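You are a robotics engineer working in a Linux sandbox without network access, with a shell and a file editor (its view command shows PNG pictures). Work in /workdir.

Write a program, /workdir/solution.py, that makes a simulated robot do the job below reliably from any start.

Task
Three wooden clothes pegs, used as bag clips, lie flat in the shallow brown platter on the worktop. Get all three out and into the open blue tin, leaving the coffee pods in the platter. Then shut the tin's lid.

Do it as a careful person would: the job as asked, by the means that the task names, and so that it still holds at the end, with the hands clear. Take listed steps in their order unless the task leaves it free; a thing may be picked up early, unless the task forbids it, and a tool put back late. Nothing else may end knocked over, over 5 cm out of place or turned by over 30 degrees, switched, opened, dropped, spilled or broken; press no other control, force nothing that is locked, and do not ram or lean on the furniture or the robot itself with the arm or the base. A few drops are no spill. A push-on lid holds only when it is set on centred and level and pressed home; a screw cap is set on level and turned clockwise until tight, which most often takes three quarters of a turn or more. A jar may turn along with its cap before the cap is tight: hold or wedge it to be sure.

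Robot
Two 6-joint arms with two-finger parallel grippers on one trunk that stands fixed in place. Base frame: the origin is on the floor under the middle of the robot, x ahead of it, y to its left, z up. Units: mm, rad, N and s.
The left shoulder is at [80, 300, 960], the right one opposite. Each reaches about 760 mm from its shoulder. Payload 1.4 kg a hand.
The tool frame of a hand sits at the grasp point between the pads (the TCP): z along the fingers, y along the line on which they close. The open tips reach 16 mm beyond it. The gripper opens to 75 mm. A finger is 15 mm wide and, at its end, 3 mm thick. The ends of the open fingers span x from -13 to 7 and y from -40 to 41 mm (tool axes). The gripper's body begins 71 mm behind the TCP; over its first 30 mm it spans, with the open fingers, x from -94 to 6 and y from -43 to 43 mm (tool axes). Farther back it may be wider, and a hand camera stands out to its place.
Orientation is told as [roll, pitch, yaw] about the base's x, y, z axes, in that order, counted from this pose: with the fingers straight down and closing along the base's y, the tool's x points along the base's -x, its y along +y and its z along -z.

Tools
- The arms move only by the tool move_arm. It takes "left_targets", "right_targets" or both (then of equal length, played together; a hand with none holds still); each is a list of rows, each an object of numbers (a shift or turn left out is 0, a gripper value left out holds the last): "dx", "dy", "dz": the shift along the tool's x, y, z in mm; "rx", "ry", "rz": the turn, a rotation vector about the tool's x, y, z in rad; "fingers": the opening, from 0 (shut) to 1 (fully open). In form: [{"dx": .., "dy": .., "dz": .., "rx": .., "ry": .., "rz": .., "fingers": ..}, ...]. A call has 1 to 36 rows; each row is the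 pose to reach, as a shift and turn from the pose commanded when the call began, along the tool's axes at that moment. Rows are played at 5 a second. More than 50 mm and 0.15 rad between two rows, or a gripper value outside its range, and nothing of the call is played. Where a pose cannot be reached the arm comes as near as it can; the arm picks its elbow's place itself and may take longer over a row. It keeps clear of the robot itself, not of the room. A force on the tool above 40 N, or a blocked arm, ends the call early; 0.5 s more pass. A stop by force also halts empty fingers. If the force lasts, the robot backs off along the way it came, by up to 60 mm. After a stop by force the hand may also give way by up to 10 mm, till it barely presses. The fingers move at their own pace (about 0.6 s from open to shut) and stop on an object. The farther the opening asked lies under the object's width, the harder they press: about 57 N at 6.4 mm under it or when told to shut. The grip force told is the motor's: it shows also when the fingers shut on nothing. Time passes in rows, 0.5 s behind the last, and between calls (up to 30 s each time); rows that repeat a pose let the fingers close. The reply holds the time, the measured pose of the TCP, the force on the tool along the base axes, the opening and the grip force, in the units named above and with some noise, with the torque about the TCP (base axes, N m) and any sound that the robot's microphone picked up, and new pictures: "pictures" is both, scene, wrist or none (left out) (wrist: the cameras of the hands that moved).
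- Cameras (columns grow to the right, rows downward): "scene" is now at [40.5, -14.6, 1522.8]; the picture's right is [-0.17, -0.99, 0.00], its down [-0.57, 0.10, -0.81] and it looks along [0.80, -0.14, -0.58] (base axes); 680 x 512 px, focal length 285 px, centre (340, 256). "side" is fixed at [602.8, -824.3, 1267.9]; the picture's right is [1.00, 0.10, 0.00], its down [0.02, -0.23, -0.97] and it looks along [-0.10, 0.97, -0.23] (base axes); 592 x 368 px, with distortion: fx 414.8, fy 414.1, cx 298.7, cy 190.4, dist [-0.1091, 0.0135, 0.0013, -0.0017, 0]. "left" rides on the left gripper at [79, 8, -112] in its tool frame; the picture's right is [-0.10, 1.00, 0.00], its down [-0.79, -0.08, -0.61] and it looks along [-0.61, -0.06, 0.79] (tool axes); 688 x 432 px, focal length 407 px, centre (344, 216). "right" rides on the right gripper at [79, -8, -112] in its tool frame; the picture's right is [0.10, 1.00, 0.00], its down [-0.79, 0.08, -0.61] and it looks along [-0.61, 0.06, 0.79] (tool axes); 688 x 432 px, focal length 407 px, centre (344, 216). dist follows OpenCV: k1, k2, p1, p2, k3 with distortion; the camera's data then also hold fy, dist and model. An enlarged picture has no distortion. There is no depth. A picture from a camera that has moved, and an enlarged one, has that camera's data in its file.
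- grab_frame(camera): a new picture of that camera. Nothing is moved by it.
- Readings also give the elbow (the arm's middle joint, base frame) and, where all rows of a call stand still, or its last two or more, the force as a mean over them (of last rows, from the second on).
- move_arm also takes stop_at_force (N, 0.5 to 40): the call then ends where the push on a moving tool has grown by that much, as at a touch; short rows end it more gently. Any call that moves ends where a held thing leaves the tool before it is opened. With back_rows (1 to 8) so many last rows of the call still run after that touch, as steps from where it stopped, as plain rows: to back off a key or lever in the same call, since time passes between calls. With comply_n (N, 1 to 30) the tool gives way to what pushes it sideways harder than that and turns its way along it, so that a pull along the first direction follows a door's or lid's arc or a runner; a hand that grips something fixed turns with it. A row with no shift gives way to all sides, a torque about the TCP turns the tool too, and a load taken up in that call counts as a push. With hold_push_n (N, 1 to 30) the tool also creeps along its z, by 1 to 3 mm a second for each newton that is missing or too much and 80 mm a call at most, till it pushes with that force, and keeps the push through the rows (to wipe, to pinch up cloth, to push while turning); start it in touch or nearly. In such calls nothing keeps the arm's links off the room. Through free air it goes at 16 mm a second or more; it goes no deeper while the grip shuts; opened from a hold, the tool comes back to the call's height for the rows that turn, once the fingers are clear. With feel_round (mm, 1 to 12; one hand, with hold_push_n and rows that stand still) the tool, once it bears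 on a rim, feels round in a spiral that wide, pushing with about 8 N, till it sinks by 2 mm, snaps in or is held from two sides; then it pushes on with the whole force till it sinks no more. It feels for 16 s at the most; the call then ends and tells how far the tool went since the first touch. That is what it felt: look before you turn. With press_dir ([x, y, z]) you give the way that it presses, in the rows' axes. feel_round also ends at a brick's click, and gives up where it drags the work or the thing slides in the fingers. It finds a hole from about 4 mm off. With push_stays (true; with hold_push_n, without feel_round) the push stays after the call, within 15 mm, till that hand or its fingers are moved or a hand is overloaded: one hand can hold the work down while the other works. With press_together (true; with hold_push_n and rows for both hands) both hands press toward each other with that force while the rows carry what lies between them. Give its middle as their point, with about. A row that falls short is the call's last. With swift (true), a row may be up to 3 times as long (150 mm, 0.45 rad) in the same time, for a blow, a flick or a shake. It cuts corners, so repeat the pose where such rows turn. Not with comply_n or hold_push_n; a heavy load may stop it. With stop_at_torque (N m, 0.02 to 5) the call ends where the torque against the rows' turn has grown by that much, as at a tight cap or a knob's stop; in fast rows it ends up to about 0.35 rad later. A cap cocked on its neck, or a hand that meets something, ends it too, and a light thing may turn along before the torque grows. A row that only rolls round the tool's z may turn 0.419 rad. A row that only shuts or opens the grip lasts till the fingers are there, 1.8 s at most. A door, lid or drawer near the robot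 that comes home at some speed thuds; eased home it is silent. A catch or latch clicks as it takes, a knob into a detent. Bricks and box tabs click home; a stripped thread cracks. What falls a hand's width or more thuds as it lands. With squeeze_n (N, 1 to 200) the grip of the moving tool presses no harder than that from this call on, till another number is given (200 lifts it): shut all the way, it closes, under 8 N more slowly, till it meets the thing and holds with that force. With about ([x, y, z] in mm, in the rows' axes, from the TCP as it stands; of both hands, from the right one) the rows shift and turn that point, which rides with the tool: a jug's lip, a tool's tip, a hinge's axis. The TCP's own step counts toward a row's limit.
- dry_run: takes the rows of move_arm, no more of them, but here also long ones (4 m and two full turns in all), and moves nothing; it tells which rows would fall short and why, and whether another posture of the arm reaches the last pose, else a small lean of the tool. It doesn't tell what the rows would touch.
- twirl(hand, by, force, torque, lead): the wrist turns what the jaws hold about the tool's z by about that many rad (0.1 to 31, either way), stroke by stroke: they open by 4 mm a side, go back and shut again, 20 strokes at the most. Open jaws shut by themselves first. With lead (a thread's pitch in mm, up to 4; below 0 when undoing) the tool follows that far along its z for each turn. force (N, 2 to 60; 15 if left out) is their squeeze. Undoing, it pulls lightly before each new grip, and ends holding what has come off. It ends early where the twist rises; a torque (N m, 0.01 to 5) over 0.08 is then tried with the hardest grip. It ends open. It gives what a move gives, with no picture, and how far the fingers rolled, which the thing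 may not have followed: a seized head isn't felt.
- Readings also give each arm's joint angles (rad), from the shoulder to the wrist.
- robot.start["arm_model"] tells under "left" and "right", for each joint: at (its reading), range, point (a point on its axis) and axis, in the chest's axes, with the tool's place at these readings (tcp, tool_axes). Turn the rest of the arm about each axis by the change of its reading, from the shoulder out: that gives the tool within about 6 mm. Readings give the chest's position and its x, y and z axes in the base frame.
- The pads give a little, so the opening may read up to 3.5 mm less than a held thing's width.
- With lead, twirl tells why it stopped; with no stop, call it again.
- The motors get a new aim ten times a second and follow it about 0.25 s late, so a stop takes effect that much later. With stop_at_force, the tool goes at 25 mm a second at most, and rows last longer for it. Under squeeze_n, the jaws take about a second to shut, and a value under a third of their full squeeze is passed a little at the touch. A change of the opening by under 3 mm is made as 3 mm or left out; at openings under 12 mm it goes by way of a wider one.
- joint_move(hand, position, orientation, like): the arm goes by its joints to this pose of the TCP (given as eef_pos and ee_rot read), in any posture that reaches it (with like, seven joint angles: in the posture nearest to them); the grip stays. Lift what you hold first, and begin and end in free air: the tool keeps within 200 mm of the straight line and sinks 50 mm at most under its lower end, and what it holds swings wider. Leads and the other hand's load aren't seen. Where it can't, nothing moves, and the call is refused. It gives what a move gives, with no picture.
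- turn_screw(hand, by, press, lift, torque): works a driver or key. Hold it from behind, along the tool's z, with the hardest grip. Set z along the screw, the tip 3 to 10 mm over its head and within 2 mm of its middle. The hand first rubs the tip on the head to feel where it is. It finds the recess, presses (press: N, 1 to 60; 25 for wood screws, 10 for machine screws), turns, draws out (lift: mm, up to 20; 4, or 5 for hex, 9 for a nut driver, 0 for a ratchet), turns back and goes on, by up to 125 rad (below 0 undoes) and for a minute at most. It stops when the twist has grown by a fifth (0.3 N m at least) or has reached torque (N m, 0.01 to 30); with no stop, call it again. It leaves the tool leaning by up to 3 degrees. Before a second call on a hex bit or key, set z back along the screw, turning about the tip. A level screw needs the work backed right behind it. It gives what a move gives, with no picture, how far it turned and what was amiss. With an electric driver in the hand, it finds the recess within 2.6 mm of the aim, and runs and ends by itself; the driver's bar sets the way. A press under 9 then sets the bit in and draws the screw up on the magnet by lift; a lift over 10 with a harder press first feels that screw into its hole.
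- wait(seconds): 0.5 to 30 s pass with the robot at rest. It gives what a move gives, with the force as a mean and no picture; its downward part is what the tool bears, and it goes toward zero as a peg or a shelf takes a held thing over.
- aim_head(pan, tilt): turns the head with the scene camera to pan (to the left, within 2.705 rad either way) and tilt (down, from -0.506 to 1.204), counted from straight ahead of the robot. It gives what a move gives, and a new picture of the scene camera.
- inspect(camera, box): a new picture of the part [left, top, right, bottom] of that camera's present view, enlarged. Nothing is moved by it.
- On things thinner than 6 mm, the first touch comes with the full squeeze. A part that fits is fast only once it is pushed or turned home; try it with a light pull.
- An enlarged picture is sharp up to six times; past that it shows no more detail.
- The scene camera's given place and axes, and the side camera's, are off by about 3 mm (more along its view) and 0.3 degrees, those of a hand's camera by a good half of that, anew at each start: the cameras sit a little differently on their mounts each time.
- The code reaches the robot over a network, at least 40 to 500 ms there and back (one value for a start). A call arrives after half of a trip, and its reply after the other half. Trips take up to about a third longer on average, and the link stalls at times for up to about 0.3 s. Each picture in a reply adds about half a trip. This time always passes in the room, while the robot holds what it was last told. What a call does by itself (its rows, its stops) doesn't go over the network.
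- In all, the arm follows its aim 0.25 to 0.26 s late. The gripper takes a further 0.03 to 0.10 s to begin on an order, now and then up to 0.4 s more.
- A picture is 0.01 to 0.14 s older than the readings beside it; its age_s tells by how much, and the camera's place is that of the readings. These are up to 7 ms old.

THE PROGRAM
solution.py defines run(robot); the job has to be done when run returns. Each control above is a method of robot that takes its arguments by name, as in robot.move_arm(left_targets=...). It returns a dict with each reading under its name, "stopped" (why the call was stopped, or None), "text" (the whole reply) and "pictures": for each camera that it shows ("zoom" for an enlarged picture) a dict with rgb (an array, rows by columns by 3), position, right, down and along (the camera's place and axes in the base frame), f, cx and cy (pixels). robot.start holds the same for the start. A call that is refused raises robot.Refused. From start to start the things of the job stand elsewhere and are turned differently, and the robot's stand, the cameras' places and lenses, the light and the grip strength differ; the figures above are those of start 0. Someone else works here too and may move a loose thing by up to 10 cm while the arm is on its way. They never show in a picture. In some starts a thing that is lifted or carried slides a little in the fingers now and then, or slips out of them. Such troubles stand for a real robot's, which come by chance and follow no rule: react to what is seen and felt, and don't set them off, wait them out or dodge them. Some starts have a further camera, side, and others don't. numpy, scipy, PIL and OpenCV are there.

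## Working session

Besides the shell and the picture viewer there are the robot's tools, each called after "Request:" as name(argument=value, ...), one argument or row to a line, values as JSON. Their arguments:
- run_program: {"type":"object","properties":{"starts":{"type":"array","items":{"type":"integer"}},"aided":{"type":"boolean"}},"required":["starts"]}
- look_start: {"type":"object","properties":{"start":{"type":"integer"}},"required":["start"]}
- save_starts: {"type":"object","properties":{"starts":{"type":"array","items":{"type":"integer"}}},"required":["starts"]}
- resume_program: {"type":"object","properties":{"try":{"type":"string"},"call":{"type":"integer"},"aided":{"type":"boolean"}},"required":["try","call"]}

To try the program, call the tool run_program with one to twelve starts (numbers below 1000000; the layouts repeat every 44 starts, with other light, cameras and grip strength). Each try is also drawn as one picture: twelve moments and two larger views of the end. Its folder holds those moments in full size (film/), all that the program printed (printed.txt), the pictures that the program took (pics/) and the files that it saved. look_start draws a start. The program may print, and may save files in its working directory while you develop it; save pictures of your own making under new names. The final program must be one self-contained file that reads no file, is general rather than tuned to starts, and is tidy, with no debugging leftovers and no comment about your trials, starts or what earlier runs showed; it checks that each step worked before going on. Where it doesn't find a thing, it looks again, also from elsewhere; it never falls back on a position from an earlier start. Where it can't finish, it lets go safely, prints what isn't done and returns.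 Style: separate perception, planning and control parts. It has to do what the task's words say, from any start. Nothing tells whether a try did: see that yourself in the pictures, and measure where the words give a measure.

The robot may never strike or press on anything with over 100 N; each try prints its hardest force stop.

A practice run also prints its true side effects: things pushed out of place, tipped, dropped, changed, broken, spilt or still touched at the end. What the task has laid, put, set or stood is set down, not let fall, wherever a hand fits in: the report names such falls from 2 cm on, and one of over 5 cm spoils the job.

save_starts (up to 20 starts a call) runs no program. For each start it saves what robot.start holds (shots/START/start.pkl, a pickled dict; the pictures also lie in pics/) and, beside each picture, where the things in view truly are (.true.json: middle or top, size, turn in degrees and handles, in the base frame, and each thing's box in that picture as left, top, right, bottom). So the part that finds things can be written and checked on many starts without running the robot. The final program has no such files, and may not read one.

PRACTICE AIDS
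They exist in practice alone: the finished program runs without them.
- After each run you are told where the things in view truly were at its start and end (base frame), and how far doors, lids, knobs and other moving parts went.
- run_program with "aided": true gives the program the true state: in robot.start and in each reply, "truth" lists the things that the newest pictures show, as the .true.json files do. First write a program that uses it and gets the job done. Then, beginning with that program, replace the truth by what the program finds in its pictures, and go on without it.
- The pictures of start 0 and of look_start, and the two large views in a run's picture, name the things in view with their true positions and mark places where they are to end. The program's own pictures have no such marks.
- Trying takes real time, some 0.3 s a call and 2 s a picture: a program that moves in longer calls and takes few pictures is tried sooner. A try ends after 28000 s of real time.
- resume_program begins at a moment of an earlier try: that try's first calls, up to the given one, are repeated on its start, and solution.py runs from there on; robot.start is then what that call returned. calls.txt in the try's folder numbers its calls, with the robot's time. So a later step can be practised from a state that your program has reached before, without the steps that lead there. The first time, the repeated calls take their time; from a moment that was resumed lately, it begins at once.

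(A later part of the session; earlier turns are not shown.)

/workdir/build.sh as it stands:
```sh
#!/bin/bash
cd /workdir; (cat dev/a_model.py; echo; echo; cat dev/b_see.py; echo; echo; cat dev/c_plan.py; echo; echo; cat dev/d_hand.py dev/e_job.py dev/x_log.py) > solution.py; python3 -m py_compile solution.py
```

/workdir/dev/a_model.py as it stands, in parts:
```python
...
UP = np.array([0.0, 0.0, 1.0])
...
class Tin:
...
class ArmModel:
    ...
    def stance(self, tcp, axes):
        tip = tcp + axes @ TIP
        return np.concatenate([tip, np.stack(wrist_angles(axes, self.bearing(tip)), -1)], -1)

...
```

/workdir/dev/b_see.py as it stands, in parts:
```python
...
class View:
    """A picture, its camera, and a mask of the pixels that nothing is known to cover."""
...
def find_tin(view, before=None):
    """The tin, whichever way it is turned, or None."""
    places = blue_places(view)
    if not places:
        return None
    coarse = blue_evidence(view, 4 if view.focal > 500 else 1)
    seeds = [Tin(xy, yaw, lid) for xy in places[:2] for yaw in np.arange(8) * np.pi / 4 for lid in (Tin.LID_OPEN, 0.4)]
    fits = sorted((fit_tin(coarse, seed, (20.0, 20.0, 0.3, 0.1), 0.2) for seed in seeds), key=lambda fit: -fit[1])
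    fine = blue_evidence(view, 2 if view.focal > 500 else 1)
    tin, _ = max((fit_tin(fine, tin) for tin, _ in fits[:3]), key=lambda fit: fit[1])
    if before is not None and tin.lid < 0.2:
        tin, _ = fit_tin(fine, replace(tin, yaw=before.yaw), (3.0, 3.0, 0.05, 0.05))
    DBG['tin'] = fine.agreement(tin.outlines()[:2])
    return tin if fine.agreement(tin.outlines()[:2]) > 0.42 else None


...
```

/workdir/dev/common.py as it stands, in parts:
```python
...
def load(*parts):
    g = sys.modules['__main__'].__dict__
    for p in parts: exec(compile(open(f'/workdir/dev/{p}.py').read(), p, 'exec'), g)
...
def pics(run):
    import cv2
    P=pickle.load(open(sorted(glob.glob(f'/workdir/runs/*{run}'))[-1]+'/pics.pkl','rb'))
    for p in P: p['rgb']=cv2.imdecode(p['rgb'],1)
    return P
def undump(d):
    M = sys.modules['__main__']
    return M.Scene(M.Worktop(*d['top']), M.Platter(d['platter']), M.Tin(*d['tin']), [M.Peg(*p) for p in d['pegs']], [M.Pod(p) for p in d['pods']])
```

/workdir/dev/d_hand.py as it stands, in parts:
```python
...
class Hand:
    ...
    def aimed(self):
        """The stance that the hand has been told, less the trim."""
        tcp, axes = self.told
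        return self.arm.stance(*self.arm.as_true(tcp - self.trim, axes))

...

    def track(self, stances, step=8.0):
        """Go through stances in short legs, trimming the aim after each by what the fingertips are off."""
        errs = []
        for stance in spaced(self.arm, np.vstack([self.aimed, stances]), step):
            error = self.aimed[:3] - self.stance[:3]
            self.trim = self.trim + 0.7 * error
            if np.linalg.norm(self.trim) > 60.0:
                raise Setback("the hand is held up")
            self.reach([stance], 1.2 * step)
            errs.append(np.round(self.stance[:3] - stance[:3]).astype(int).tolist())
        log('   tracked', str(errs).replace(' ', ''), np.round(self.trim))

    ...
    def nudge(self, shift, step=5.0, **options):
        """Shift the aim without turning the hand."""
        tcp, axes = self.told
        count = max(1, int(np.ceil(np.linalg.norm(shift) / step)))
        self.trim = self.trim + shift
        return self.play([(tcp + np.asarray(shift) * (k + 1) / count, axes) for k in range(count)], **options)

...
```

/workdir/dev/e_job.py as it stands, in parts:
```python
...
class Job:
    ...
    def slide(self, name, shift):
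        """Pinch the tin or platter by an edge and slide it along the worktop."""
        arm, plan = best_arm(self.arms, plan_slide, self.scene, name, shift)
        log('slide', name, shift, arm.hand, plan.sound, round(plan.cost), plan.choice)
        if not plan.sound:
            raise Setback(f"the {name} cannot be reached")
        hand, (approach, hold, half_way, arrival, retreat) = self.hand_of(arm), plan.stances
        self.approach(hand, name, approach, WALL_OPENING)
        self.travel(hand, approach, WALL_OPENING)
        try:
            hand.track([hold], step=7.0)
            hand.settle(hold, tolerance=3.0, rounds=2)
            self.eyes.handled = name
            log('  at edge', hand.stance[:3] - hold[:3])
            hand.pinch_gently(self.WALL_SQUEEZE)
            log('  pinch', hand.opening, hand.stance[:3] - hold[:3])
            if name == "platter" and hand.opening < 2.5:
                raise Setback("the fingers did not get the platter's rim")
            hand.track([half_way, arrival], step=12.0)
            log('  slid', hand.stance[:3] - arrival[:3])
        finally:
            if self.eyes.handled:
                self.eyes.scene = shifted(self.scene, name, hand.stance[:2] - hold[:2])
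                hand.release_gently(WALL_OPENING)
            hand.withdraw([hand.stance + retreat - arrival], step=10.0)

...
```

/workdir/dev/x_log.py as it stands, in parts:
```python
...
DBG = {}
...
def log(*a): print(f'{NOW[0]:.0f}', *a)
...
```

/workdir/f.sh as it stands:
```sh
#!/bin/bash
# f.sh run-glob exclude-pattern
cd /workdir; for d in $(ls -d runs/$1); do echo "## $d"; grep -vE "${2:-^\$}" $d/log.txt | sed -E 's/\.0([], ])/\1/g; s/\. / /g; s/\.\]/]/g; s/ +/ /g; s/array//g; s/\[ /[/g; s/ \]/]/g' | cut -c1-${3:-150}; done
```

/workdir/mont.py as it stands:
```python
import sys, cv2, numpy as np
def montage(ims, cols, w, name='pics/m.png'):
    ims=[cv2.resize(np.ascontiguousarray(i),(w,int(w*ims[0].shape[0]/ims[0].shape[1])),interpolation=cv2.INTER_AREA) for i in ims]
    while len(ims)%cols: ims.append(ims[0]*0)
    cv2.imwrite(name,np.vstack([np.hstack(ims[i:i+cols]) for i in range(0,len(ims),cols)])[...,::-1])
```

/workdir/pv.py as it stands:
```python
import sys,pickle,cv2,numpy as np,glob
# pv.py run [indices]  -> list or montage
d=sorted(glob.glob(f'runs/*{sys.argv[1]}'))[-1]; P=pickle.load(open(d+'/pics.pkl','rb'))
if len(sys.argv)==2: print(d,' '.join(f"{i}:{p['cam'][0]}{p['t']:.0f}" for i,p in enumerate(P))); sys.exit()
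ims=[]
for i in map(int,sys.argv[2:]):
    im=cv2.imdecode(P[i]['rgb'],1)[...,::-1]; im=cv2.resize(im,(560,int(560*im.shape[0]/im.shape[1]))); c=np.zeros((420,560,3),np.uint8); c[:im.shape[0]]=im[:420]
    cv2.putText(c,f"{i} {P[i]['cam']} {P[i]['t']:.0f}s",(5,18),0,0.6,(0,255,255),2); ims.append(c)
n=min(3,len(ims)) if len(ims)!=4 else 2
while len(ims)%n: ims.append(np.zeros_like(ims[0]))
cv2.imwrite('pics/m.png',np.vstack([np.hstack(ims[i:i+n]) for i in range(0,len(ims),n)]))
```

Request:
run_program(
  starts=[66,39,6,7],
)

```text
start 66: the program ran to its end; ended at 902 s after 626 calls; force stops 0; side effects: none; picture: runs/019_start66/film.png
truly, at the start (base frame, mm): clothes peg middle [755.0, 45.0, 891.0], turned 0.0 degrees; soda tin middle [575.0, 40.0, 937.0], turned 108.0 degrees; clothes peg middle [752.0, 5.0, 891.0], turned 0.0 degrees; clothes peg middle [784.0, -48.0, 891.0], turned 8.0 degrees; soda tin lid middle [517.0, 21.0, 1040.0], turned to 105.0 degrees (shut 0.0, open 105.0); coffee maker switch middle [796.0, 410.0, 898.0], turned to -10.0 degrees (shut -10.0, open 10.0); sink left door middle [575.0, -328.0, 494.0], turned to 0.0 degrees (shut 0.0, open 105.0); baking cupboard door middle [575.0, 362.0, 494.0], turned to 0.0 degrees (shut 0.0, open 105.0)
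truly, at the end (base frame, mm): clothes peg middle [556.0, 27.0, 899.0], turned -84.0 degrees; soda tin middle [590.0, 26.0, 937.0], turned 96.0 degrees; clothes peg middle [556.0, 28.0, 909.0], turned -84.0 degrees; clothes peg middle [560.0, 29.0, 889.0], turned -90.0 degrees; soda tin lid middle [591.0, 26.0, 1000.0], turned to -0.0 degrees (shut 0.0, open 105.0)
truly, parts that move: soda tin lid turns from 0 (shut) to 105 (open) degrees: 105 at the start, -0 to 105 on the way, -0 at the end; coffee maker switch turns from -10 (shut) to 10 (open) degrees: -10 at the start, -10 to -10 on the way, -10 at the end; sink left door turns from 0 (shut) to 105 (open) degrees: 0 at the start, 0 to 0 on the way, 0 at the end; baking cupboard door turns from 0 (shut) to 105 (open) degrees: 0 at the start, 0 to 0 on the way, 0 at the end; cutlery drawer slides from 0 (shut) to 368 (open) mm: 0 at the start, 0 to 0 on the way, 0 at the end; pod machine lid turns from 0 (shut) to 100 (open) degrees: -0 at the start, -0 to -0 on the way, -0 at the end; pod coffee machine cup key slides from 0 (shut) to 3 (open) mm: -0 at the start, -0 to -0 on the way, -0 at the end

start 39: the program ran to its end; ended at 610 s after 469 calls; force stops 0; side effects: none; picture: runs/019_start39/film.png
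truly, at the start (base frame, mm): clothes peg middle [705.0, 195.0, 891.0], turned 0.0 degrees; soda tin middle [529.0, 152.0, 937.0], turned 66.0 degrees; clothes peg middle [702.0, 155.0, 891.0], turned 0.0 degrees; clothes peg middle [734.0, 102.0, 891.0], turned 8.0 degrees; soda tin lid middle [474.0, 177.0, 1040.0], turned to 105.0 degrees (shut 0.0, open 105.0); cutlery drawer middle [700.0, 162.0, 728.0], slid to 0.0 (shut 0.0, open 368.0); platter middle [760.0, 170.0, 899.0], turned 0.0 degrees; coffee pod middle [771.0, 200.0, 897.0], turned 0.0 degrees; sink left door middle [525.0, -178.0, 494.0], turned to 0.0 degrees (shut 0.0, open 105.0); coffee pod middle [800.0, 150.0, 897.0], turned 0.0 degrees; coffee pod middle [817.0, 200.0, 897.0], turned 0.0 degrees; coffee maker switch middle [746.0, 560.0, 898.0], turned to -10.0 degrees (shut -10.0, open 10.0)
truly, at the end (base frame, mm): clothes peg middle [537.0, 143.0, 889.0], turned 50.0 degrees; soda tin middle [523.0, 151.0, 937.0], turned 60.0 degrees; clothes peg middle [508.0, 164.0, 889.0], turned 53.0 degrees; clothes peg middle [527.0, 164.0, 899.0], turned -6.0 degrees; soda tin lid middle [524.0, 151.0, 1000.0], turned to -0.0 degrees (shut 0.0, open 105.0)
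truly, parts that move: soda tin lid turns from 0 (shut) to 105 (open) degrees: 105 at the start, -0 to 105 on the way, -0 at the end; cutlery drawer slides from 0 (shut) to 368 (open) mm: 0 at the start, 0 to 0 on the way, 0 at the end; sink left door turns from 0 (shut) to 105 (open) degrees: 0 at the start, 0 to 0 on the way, 0 at the end; coffee maker switch turns from -10 (shut) to 10 (open) degrees: -10 at the start, -10 to -10 on the way, -10 at the end; pod machine lid turns from 0 (shut) to 100 (open) degrees: -0 at the start, -0 to -0 on the way, -0 at the end; pod coffee machine cup key slides from 0 (shut) to 3 (open) mm: -0 at the start, -0 to -0 on the way, -0 at the end; kettle lid turns from 0 (shut) to 82 (open) degrees: -0 at the start, -0 to -0 on the way, -0 at the end

start 6: the program ran to its end; ended at 360 s after 371 calls; force stops 0; side effects: none; picture: runs/019_start6/film.png
truly, at the start (base frame, mm): clothes peg middle [605.0, -5.0, 891.0], turned 0.0 degrees; soda tin middle [422.0, 102.0, 937.0], turned -171.0 degrees; clothes peg middle [602.0, -45.0, 891.0], turned 0.0 degrees; clothes peg middle [634.0, -98.0, 891.0], turned 8.0 degrees; soda tin lid middle [432.0, 42.0, 1040.0], turned to 105.0 degrees (shut 0.0, open 105.0); baking cupboard door middle [425.0, 312.0, 494.0], turned to 0.0 degrees (shut 0.0, open 105.0); sink left door middle [425.0, -378.0, 494.0], turned to 0.0 degrees (shut 0.0, open 105.0); cutlery drawer middle [600.0, -38.0, 728.0], slid to 0.0 (shut 0.0, open 368.0); coffee jug middle [701.0, 412.0, 1010.0], turned 150.0 degrees; platter middle [660.0, -30.0, 899.0], turned 0.0 degrees
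truly, at the end (base frame, mm): clothes peg middle [417.0, 90.0, 889.0], turned 15.0 degrees; soda tin middle [423.0, 100.0, 937.0], turned -168.0 degrees; clothes peg middle [417.0, 107.0, 890.0], turned 19.0 degrees; clothes peg middle [408.0, 130.0, 889.0], turned 12.0 degrees; soda tin lid middle [423.0, 101.0, 1000.0], turned to -0.0 degrees (shut 0.0, open 105.0)
truly, parts that move: soda tin lid turns from 0 (shut) to 105 (open) degrees: 105 at the start, -0 to 105 on the way, -0 at the end; baking cupboard door turns from 0 (shut) to 105 (open) degrees: 0 at the start, 0 to 0 on the way, 0 at the end; sink left door turns from 0 (shut) to 105 (open) degrees: 0 at the start, 0 to 0 on the way, 0 at the end; cutlery drawer slides from 0 (shut) to 368 (open) mm: 0 at the start, 0 to 0 on the way, 0 at the end; coffee maker switch turns from -10 (shut) to 10 (open) degrees: -10 at the start, -10 to -10 on the way, -10 at the end; pod machine lid turns from 0 (shut) to 100 (open) degrees: -0 at the start, -0 to -0 on the way, -0 at the end; pod coffee machine cup key slides from 0 (shut) to 3 (open) mm: -0 at the start, -0 to -0 on the way, -0 at the end; kettle lid turns from 0 (shut) to 82 (open) degrees: -0 at the start, -0 to -0 on the way, -0 at the end

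start 7: the program ran to its end; ended at 347 s after 353 calls; force stops 0; side effects: none; picture: runs/019_start7/film.png
truly, at the start (base frame, mm): clothes peg middle [605.0, -5.0, 891.0], turned 0.0 degrees; soda tin middle [427.0, 126.0, 937.0], turned -167.0 degrees; clothes peg middle [602.0, -45.0, 891.0], turned 0.0 degrees; clothes peg middle [634.0, -98.0, 891.0], turned 8.0 degrees; soda tin lid middle [441.0, 67.0, 1040.0], turned to 105.0 degrees (shut 0.0, open 105.0); coffee maker switch middle [646.0, 360.0, 898.0], turned to -10.0 degrees (shut -10.0, open 10.0); baking cupboard door middle [425.0, 312.0, 494.0], turned to 0.0 degrees (shut 0.0, open 105.0); sink left door middle [425.0, -378.0, 494.0], turned to 0.0 degrees (shut 0.0, open 105.0); cutlery drawer middle [600.0, -38.0, 728.0], slid to 0.0 (shut 0.0, open 368.0); coffee jug middle [701.0, 412.0, 1010.0], turned 150.0 degrees; platter middle [660.0, -30.0, 899.0], turned 0.0 degrees
truly, at the end (base frame, mm): clothes peg middle [428.0, 126.0, 899.0], turned 46.0 degrees; soda tin middle [427.0, 126.0, 937.0], turned -167.0 degrees; clothes peg middle [423.0, 113.0, 889.0], turned 18.0 degrees; clothes peg middle [427.0, 138.0, 889.0], turned 21.0 degrees; soda tin lid middle [426.0, 128.0, 1000.0], turned to -0.0 degrees (shut 0.0, open 105.0); coffee maker switch middle [646.0, 360.0, 898.0], turned to -10.0 degrees (shut -10.0, open 10.0)
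truly, parts that move: soda tin lid turns from 0 (shut) to 105 (open) degrees: 105 at the start, -0 to 105 on the way, -0 at the end; coffee maker switch turns from -10 (shut) to 10 (open) degrees: -10 at the start, -10 to -10 on the way, -10 at the end; baking cupboard door turns from 0 (shut) to 105 (open) degrees: 0 at the start, 0 to 0 on the way, 0 at the end; sink left door turns from 0 (shut) to 105 (open) degrees: 0 at the start, 0 to 0 on the way, 0 at the end; cutlery drawer slides from 0 (shut) to 368 (open) mm: 0 at the start, 0 to 0 on the way, 0 at the end; pod machine lid turns from 0 (shut) to 100 (open) degrees: -0 at the start, -0 to -0 on the way, -0 at the end; kettle lid turns from 0 (shut) to 82 (open) degrees: -0 at the start, -0 to -0 on the way, -0 at the end; pod coffee machine cup key slides from 0 (shut) to 3 (open) mm: -0 at the start, -0 to -0 on the way, -0 at the end
```

```bash
cd /workdir && ./f.sh '019_start66' 'found|option|viewpoint|confirm|refit' 230
```

```text
## runs/019_start66
8 lookout right [719.6 15.1 894] True 24 [584.3 -76.9 1102.9 0.8 -0.1 -1.6]
22 sight platter [-3 -4 -1] [1.5 0 -0.3] 0.53 [2442, 2442]
33 scene [573.9 35.7] -163 105 [805.3 17] [[750, 1], [750, 41], [780, -52]] 3 stowed 0
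33 slide tin [-0.6 168] left True 19 [4 -1 0 -0.1]
49 sight tin [-2 2 -8] [-0.7 3.1 -1.3] 0.88 [24662, 24665]
64 tracked [[-1,-1,-4],[0,1,4],[-3,1,3],[-2,0,0],[0,0,1],[0,1,1],[-1,0,0],[0,0,-1]] [3 -2 1]
64 at edge [-0 0.1 -1]
72 pinch 7.6 [1.5 -0.3 0]
90 tracked [[2,-6,0],[2,-1,-1],[2,1,-1],[0,1,-2],[-1,1,-2],[-1,0,-2],[-2,0,-3],[-1,1,-3],[0,0,0],[0,-1,-1],[0,0,-1],[-1,-1,2],[1,-1,0],[1,0,1],[1,1,-1]] [2 1 9]
90 slid [1.4 1.2 -0.5]
102 tracked [[0,0,-1],[-1,0,3],[-1,1,2],[1,0,0],[0,-1,-1]] [1 1 -0]
109 scene [574.8 200.5] -165 105 [806.1 17.3] [[780, -52], [750, 41], [748, 1]] 3 stowed 0
109 slide platter [-135 -0.5] left True 0 [12 1 -0 0]
131 moved? None [np.float32(-1.65), 765]
133 moved? None [np.float32(-0.17), 1787]
144 sight platter [-2 4 -17] [2 3.2 -1] 0.46 [3190, 3206]
161 tracked [[-1,-1,11],[-1,1,2],[1,-1,4],[0,0,0],[0,-1,1],[0,0,1],[1,0,1],[0,1,-1]] [1 1 -7]
161 at edge [0.4 0.6 -0.6]
169 pinch 6.1 [1.2 1 -4.2]
183 tracked [[7,0,-4],[4,1,-4],[-1,1,-3],[-1,1,-3],[-1,0,-3],[0,-1,-3],[-1,-2,-3],[-2,-2,-3],[-1,-1,-3],[-1,-1,-3],[-2,-1,-3],[0,-1,-3]] [-0 3 20]
183 slid [0.1 -0.5 -3.2]
196 tracked [[3,-2,4],[1,-3,5],[0,-2,2],[0,0,1],[1,0,0]] [-3 4 3]
203 moved? None [np.float32(-1.27), 2452]
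210 scene [575 200.4] -166 105 [671.5 14.3] [[613, 0], [644, -54], [618, 40]] 3 stowed 0
210 peg left [643.9 -53.6 891] -19 11 141 30
222 moved? None [np.float32(0.55), 511]
225 moved? None [0, 0]
227 moved? None [0, 0]
230 sight platter [4 3 -18] [1.5 2.8 -1.2] 0.45 [3302, 3299]
241 tracked [[-1,2,-12],[0,-2,15],[-1,-3,4],[-1,-1,2],[-1,2,-7]] [2 2 -11]
251 touch True [3.5 -1.2 -3.6]
254 grip 11.5
261 tracked [[0,3,-12],[-2,4,-1],[0,-2,3],[1,-1,-8],[-1,1,-6]] [-2 -0 9]
278 sight tin [-7 -5 -8] [-1.1 1.2 1.1] 0.72 [25951, 25979]
278 release True 514 drop 38
302 tracked [[0,1,3],[-2,0,-10],[0,0,7],[-1,0,-5],[1,-1,4],[0,-1,-3],[0,0,3],[0,0,3],[-1,1,-5],[0,0,4],[1,1,0],[1,-1,-4],[0,0,3],[1,-2,3]] [-0 -1 -3]
302 deep [0.6 -1.9 2.9] 11.5
313 tracked [[-1,-1,-14],[1,0,5],[-1,0,-5],[1,0,4],[2,0,-5],[-1,0,-3],[-2,0,5]] [-1 1 8]
318 tracked [[0,-1,-1],[1,2,3],[-1,1,-4],[1,1,7]] [0 -0 6]
327 scene [574.8 201] -166 105 [671.5 14.2] [[614, 0], [617, 40]] 3 stowed 1
327 peg left [616.7 40 891] 19 2 262 72
342 moved? None [0, 0]
344 moved? None [-0.03, 0]
352 moved? None [np.float32(0.62), 756]
352 sight platter [-2 -1 -16] [0.2 3 -0.7] 0.73 [4366, 4365]
364 tracked [[2,3,1],[-1,1,0],[1,-2,0],[-1,-1,1],[1,-1,2],[-2,1,-1]] [1 0 -5]
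372 touch True [1.1 0 -2.3]
374 grip 11.2
382 tracked [[4,1,-9],[1,0,-7],[-2,-1,-4],[-1,0,0],[0,1,0],[0,-1,0]] [-3 0 7]
404 sight tin [-6 -5 -8] [-1.9 1.4 -0.6] 0.8 [21601, 21612]
404 release True 334 drop 43
449 tracked [[0,2,5],[-1,0,-3],[0,-2,-1],[1,-2,1],[0,-1,3],[-1,-1,0],[1,2,-2],[0,1,0],[0,1,1],[-1,1,0],[1,2,-1],[1,0,4],[1,-1,-2],[0,0,-4],[-2,-1,1],[-1,-1,3],[1,0,-4],[0,0,0],[-1,1,2],[-1,-1,1],[0,0,0],[0,1,-2],[1,0,2],[0,0,-5],[
449 deep [-0 0.4 1.8] 11.2
468 tracked [[1,-1,0],[-1,-2,-7],[1,-1,6],[-2,-1,-12],[1,-1,11],[0,-1,-7],[-1,1,-3],[0,-1,4],[0,-2,-4],[1,-2,2],[-1,1,-2],[0,0,5],[0,0,-3],[1,1,4]] [1 3 5]
477 tracked [[2,2,-5],[0,2,-2],[1,0,-4],[-1,0,3],[1,0,1],[-1,0,0],[0,0,0]] [-1 -0 8]
486 scene [576.4 202.5] -166 105 [666.7 15.7] [[610, 1]] 4 stowed 2
486 peg left [609.5 1.3 891] 16 17 287 71
497 moved? None [-1045.02, 0]
499 moved? None [-235.83, 0]
501 moved? None [0, 0]
504 sight platter [2 4 -17] [0.6 3.1 -1] 0.66 [3346, 3345]
515 tracked [[-2,1,-17],[0,-1,4],[-1,-2,11],[-2,0,4],[-3,1,-4],[3,-1,3]] [3 0 -2]
521 touch True [3.6 -1.1 -1.8]
524 grip 11.2
531 tracked [[1,2,-9],[-1,5,-12],[-2,0,0],[1,-2,-4],[1,0,3],[1,-2,0]] [-3 -1 9]
534 moved? None [np.float32(-10.0), 62]
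552 sight tin [-5 -4 -9] [-2.2 1.6 -0.5] 0.83 [21128, 21119]
552 release True 503 drop 44
594 tracked [[-1,-1,-12],[0,-1,8],[1,0,-3],[-1,0,4],[-2,0,-1],[1,0,4],[0,0,-3],[1,1,5],[-1,1,-1],[-1,0,3],[1,1,2],[0,1,-3],[2,1,0],[2,1,0],[0,-1,-4],[-2,0,3],[0,-1,-1],[0,0,2],[0,0,-3],[0,0,3],[-1,-1,-3],[-1,0,2],[0,1,2],[1,1,1],[
594 deep [0.9 0.6 -1.1] 11.2
611 tracked [[0,-1,-6],[1,-1,-3],[0,-2,-2],[1,-1,1],[-2,1,-5],[0,0,2],[-1,-1,2],[-1,1,-5],[0,0,1],[1,1,1],[-1,0,-3],[0,0,-2],[0,-1,3]] [1 0 9]
621 tracked [[0,-1,1],[0,1,-2],[0,2,-1],[1,1,6],[1,0,-3],[1,-1,3],[2,0,-1],[-2,1,1]] [-3 -1 6]
630 scene [576.6 203.2] -167 105 [666.1 15.9] [] 4 stowed 3
630 slide platter [139.2 1.1] left True 0 [12 -1 0 -0]
641 moved? None [np.float32(0.5), 7392]
648 sight platter [-3 -0 -14] [0.6 3.1 -0.8] 0.49 [1671, 1671]
664 tracked [[-2,1,-2],[-1,0,0],[-1,-1,-1],[0,-1,1],[-1,0,-1],[0,1,-1],[-1,0,0],[1,0,0]] [3 -1 1]
664 at edge [0.9 -0.2 0]
672 pinch 6.5 [1.3 -0.8 -1.3]
686 tracked [[-8,-1,-2],[-4,-1,-1],[-1,-1,-1],[1,0,-1],[-1,0,-1],[-1,0,-1],[-2,0,-1],[0,1,-1],[0,1,-1],[0,0,-1],[-1,0,-1],[0,-1,-1]] [14 1 10]
686 slid [0.5 -0.8 -0.8]
699 tracked [[3,0,-12],[3,3,-1],[2,0,1],[0,0,0],[0,1,-1]] [-1 -1 9]
701 moved? None [np.float32(0.59), 5918]
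704 moved? None [np.float32(0.66), 13079]
709 moved? None [np.float32(0.62), 5228]
712 moved? None [np.float32(0.08), 307]
714 moved? None [-14, 0]
716 moved? None [np.float32(-0.06), 2364]
722 scene [576.7 203.2] -167 105 [803.3 18.3] [] 3 stowed 3
722 slide tin [-2.7 -167.6] left True 20 [4 -1 0 -0.3]
732 sight tin [-1 1 5] [-1.7 0.9 2.5] 0.77 [5085, 5085]
746 tracked [[0,3,-4],[2,0,-3],[0,-1,-1],[0,1,0],[0,-1,1],[0,0,0],[0,0,1],[0,0,0]] [-3 -1 5]
746 at edge [0.2 -0 -0.2]
754 pinch 7.6 [0.4 -0.9 -0.2]
770 tracked [[0,0,1],[0,0,2],[0,1,2],[1,0,3],[1,0,4],[2,0,4],[2,-1,5],[2,0,5],[2,0,5],[1,0,5],[2,0,6],[3,0,6],[3,1,6],[2,1,5]] [-17 -1 -32]
770 slid [2.3 0.6 5.3]
783 tracked [[1,-3,-6],[1,0,-6],[0,0,-2],[0,1,-1],[0,-1,0]] [-7 1 6]
790 scene [605.8 42.9] -169 9 [802.8 18.3] [] 3 stowed 3
790 slide tin [-31.8 -7.3] left False 748 [4 -1 -0 0.3]
790 Setback: the tin cannot be reached
794 scene [605.4 43.2] -171 8 [802.8 18.2] [] 3 stowed 3
794 slide tin [-31.5 -7.5] left False 748 [4 -1 -0 0.3]
794 Setback: the tin cannot be reached
798 scene [605.5 43] -171 8 [802.9 18.2] [] 3 stowed 3
798 slide tin [-31.5 -7.3] left False 748 [4 -1 0 0.3]
798 Setback: the tin cannot be reached
803 scene [605.7 42.9] -171 8 [802.9 18.3] [] 3 stowed 3
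803 shut left True 63
818 moved? None [np.float32(0.68), 21995]
818 sight tin [2 15 -23] [1 6.4 -0.8] 0.5 [37813, 37819]
825 moved? (([-11.7, -27]), -11, 25) [np.float32(0.5), 19099]
825 HOME tin [562.3 8.7]
825 Setback: the tin has been moved
832 scene [586.1 24.2] -173 24 [802.9 18.3] [] 3 stowed 3
832 shut left True 55
844 sight tin [3 1 -17] [0.7 4 -1.1] 0.86 [34625, 34619]
864 touch True [-2.3 1.2 -2.7]
886 pressed True [-2.5 0.5 4.7] pitch 0.68 12 [[84 -1 -0 7 3 -1 -7 14 -0]]
890 tracked [[-1,0,-3],[-1,1,2],[2,0,4]] [-4 0 -2]
900 scene [590.4 22.1] -173 0 [802.8 18.2] [] 3 stowed 3
The pegs are in the tin and its lid is shut.
```

```bash
cd /workdir && python3 pv.py 019_start66 | tr ' ' '\n' | awk -F'[:szlr]' '$3>720 || $4>720' | tr '\n' ' '
```

```text
runs/019_start66 134:s722 135:z722 136:z722 137:z730 138:z732 139:l732 140:z736 141:s790 142:z790 143:z790 144:s794 145:z794 146:z794 147:s798 148:z798 149:z798 150:s803 151:z803 152:z803 153:z814 154:z816 155:z818 156:l818 157:z823 158:z825 159:s832 160:z832 161:z832 162:z842 163:z844 164:l844 165:z847 166:z849 167:z851 168:z891 169:z893 170:s900 171:z900 172:z900 
```

```bash
cd /workdir && python3 ov.py 3 019_start66:139 019_start66:140 019_start66:145 019_start66:156 019_start66:160:r 019_start66:163
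```

```text
(no output)
```

View /workdir/pics/m.png

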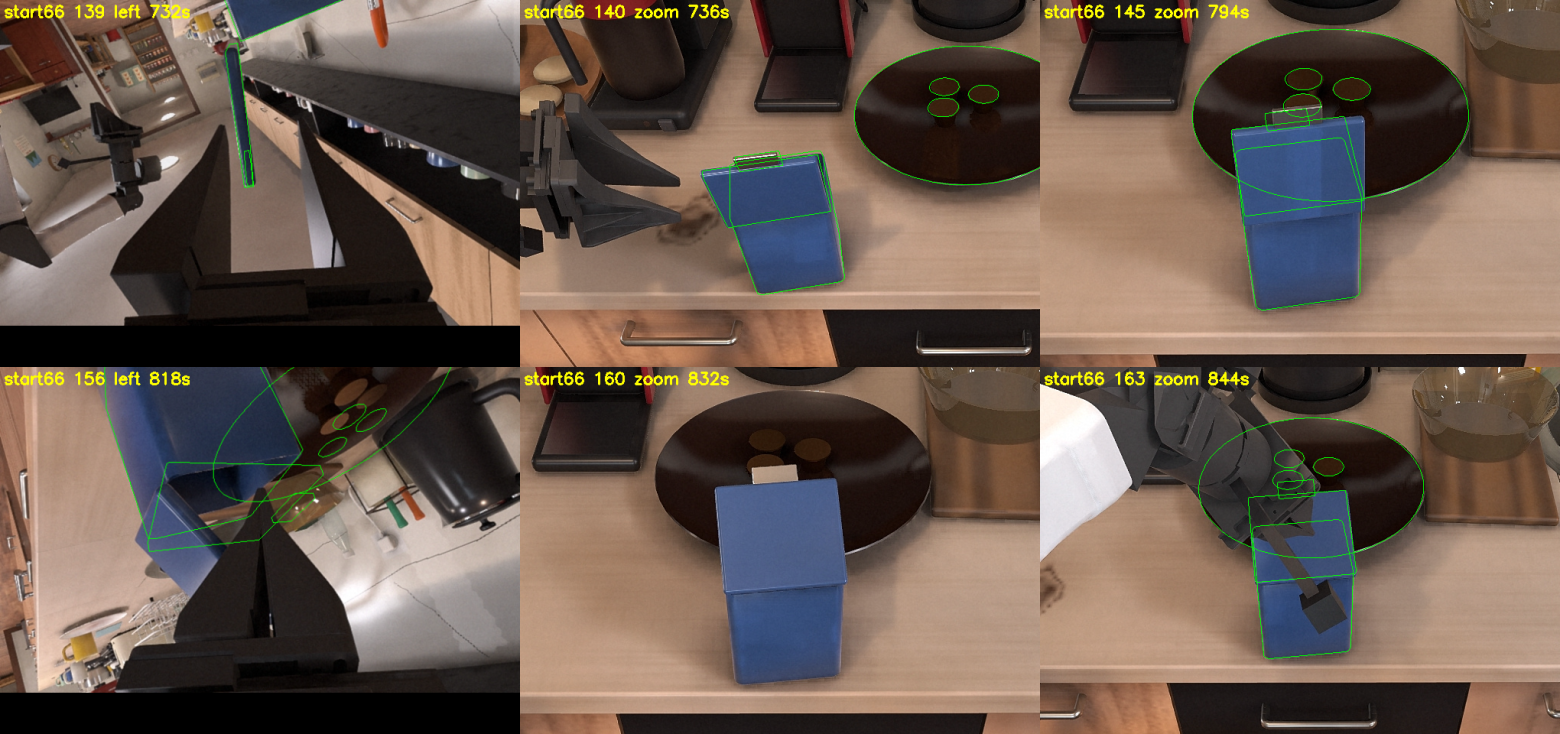

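```bash
cd /workdir && ./f.sh '019_start[367]*' 'found|option|viewpoint|confirm|refit|tracked|moved\? None|sight|grip|touch' 130 | grep -v "start66" | head -70
```

```text
## runs/019_start39
9 lookout left [659.1 187.7 893.8] True 18 [609.6 200.7 1049.9 0.6 0.2 1.5]
44 scene [522.4 156.3] 153 105 [747.4 174.4] [[690, 158], [694, 198], [721, 105]] 3 stowed 0
44 peg left [694.2 198.4 891] -7 343 140 37
105 release True 99 drop 33
135 deep [-0.7 -0.3 -2.3] 11.5
165 scene [525.1 154.5] 155 105 [746.7 174.6] [[720, 105], [689, 159]] 3 stowed 1
165 slide tin [0.3 84] right True 21 [3 1 0 -0]
195 at edge [-0.5 1.9 1.2]
203 pinch 7.8 [1.5 1.9 1.6]
212 slid [0.4 0.1 3.2]
232 scene [525.2 236.4] 147 105 [747.6 174.4] [[695, 158], [719, 105]] 3 stowed 1
232 peg left [694.9 158.4 891] -5 15 67 28
300 release True 65 drop 27
326 deep [0.6 0.4 2.4] 11.5
358 scene [528.3 234.7] 151 105 [747.5 174.4] [[719, 105]] 3 stowed 2
358 peg left [719.4 105.3 891] -21 22 269 71
433 release True 248 drop 71
464 deep [0 -0 -0.5] 11.5
491 scene [527.2 233.9] 150 105 [746.7 174.5] [] 3 stowed 3
491 slide tin [-4.8 -77.6] right True 21 [3 1 0 -0]
517 at edge [0.7 0.5 1.2]
525 pinch 7.8 [2.3 -0.3 0.9]
533 slid [0.6 -0.2 -0.8]
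552 scene [515.9 156.4] 146 105 [747.1 173.8] [] 3 stowed 3
552 shut left True 4
596 pressed True [4.3 -3.2 5.1] pitch 0.43 3 [[21 -4 1 4 2 -0 -4 5 -0]]
608 scene [518 155.6] 147 0 [747 173.9] [] 3 stowed 3
The pegs are in the tin and its lid is shut.
## runs/019_start6
7 scene [422.3 100.8] -81 105 [660.5 -30.2] [[632, -98], [601, -46], [604, -6]] 3 stowed 0
7 peg right [604.2 -6 891] 18 4 242 39
56 release True 216 drop 38
83 deep [0.6 -1.3 -5.5] 11.1
111 scene [422.9 100] -81 105 [657.4 -30] [[630, -99], [599, -46]] 3 stowed 1
111 peg right [630.2 -98.7 891] 0 1 198 37
154 release True 199 drop 37
180 deep [-0.9 -0.5 1] 11.1
208 scene [422.1 99.5] -79 105 [657.5 -30.2] [[599, -46]] 3 stowed 2
208 peg right [598.8 -46.3 891] 0 0 206 38
253 release True 193 drop 37
283 deep [-0.1 -0.1 -1.2] 11.1
310 scene [420 99.2] -78 105 [657.4 -30.1] [] 3 stowed 3
310 shut left True 7
351 pressed True [0.2 2.2 0.6] pitch 0.47 5 [[35 -7 2 8 2 -1 -5 7 1]]
359 scene [425.7 97.7] -78 0 [657.2 -30.2] [] 3 stowed 3
The pegs are in the tin and its lid is shut.
8 lookout right [719.6 15.1 894] True 24 [584.3 -76.9 1102.9 0.8 -0.1 -1.6]
33 scene [573.9 35.7] -163 105 [805.3 17] [[750, 1], [750, 41], [780, -52]] 3 stowed 0
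33 slide tin [-0.6 168] left True 19 [4 -1 0 -0.1]
64 at edge [-0 0.1 -1]
72 pinch 7.6 [1.5 -0.3 0]
90 slid [1.4 1.2 -0.5]
109 scene [574.8 200.5] -165 105 [806.1 17.3] [[780, -52], [750, 41], [748, 1]] 3 stowed 0
109 slide platter [-135 -0.5] left True 0 [12 1 -0 0]
161 at edge [0.4 0.6 -0.6]
169 pinch 6.1 [1.2 1 -4.2]
183 slid [0.1 -0.5 -3.2]
210 scene [575 200.4] -166 105 [671.5 14.3] [[613, 0], [644, -54], [618, 40]] 3 stowed 0
210 peg left [643.9 -53.6 891] -19 11 141 30
278 release True 514 drop 38
302 deep [0.6 -1.9 2.9] 11.5
327 scene [574.8 201] -166 105 [671.5 14.2] [[614, 0], [617, 40]] 3 stowed 1
327 peg left [616.7 40 891] 19 2 262 72
404 release True 334 drop 43
449 deep [-0 0.4 1.8] 11.2
486 scene [576.4 202.5] -166 105 [666.7 15.7] [[610, 1]] 4 stowed 2
486 peg left [609.5 1.3 891] 16 17 287 71
552 release True 503 drop 44
594 deep [0.9 0.6 -1.1] 11.2
```

```bash
cd /workdir && cat > ed.py <<'E'
def sub(path, old, new):
    s=open(path).read(); assert s.count(old)==1,(path,s.count(old),old[:60]); open(path,'w').write(s.replace(old,new))
def between(path, a, b, new):
    s=open(path).read(); i=s.index(a); j=s.index(b,i); open(path,'w').write(s[:i]+new+s[j:])
H,J,C,A,B,X='dev/d_hand.py','dev/e_job.py','dev/c_plan.py','dev/a_model.py','dev/b_see.py','dev/x_log.py'
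E
python3 - <<'E'
from ed import *
sub(H,'def track(self, stances, step=8.0):','def track(self, stances, step=8.0, gains=(0.7, 0.7, 0.5)):')
sub(H,'''            error = self.aimed[:3] - self.stance[:3]
            self.trim = self.trim + 0.7 * error
''','''            self.trim = self.trim + gains * (self.aimed[:3] - self.stance[:3])
''')
sub(H,"log('   tracked', str(errs).replace(' ', ''), np.round(self.trim))","log('   tracked', len(errs), np.abs(errs).max(0), np.abs(errs[len(errs) // 2:]).max(0), np.round(self.trim))")
sub(J,'hand.track([half_way, arrival], step=12.0)','hand.track([half_way, arrival], step=12.0, gains=(0.6, 0.6, 0.12))')
sub(B,'for lid in (Tin.LID_OPEN, 0.4)]','for lid in (Tin.LID_OPEN, 1.15, 0.3)]')
sub(B,'for tin, _ in fits[:3]), key','for tin, _ in fits[:4]), key')
E
./build.sh; cat > t5.py <<'E'
import sys; sys.path.insert(0,'dev')
from common import *
load('a_model','b_see','c_plan')
P=pics('019_start66')
for i in (135,142,145,148,160,171):
    v=View(P[i],P[i]['scene']['white']['scene']); t0=time.time(); t=find_tin(v,undump(P[i]['scene']).tin); print(i,t.xy,np.degrees([t.yaw,t.lid]),DBG['tin'],time.time()-t0)
E
python3 t5.py
```

```text
135 [577.01 203.69] [-167.34  105.  ] 0.74686754 0.347623348236084
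142 [605.44  43.61] [-170.87   89.66] 0.9119404 0.31691551208496094
145 [605.19  43.42] [-170.92   89.36] 0.9200381 0.31215381622314453
148 [605.4   43.37] [-171.02   89.75] 0.9165509 0.30902814865112305
160 [586.3   24.38] [-172.62   23.56] 0.8784184 0.30106163024902344
171 [590.22  22.12] [-173.14    0.  ] 0.8102933 0.3490762710571289
```

```bash
cd /workdir && python3 - <<'E'
from ed import *
sub(J,'''            hand.track([half_way, arrival], step=12.0''','''            hand.nudge(6.0 * UP)        # takes some weight off, so that it doesn't tip
            hand.track([half_way, arrival], step=12.0''')
E
./build.sh
```

```text
(no output)
```

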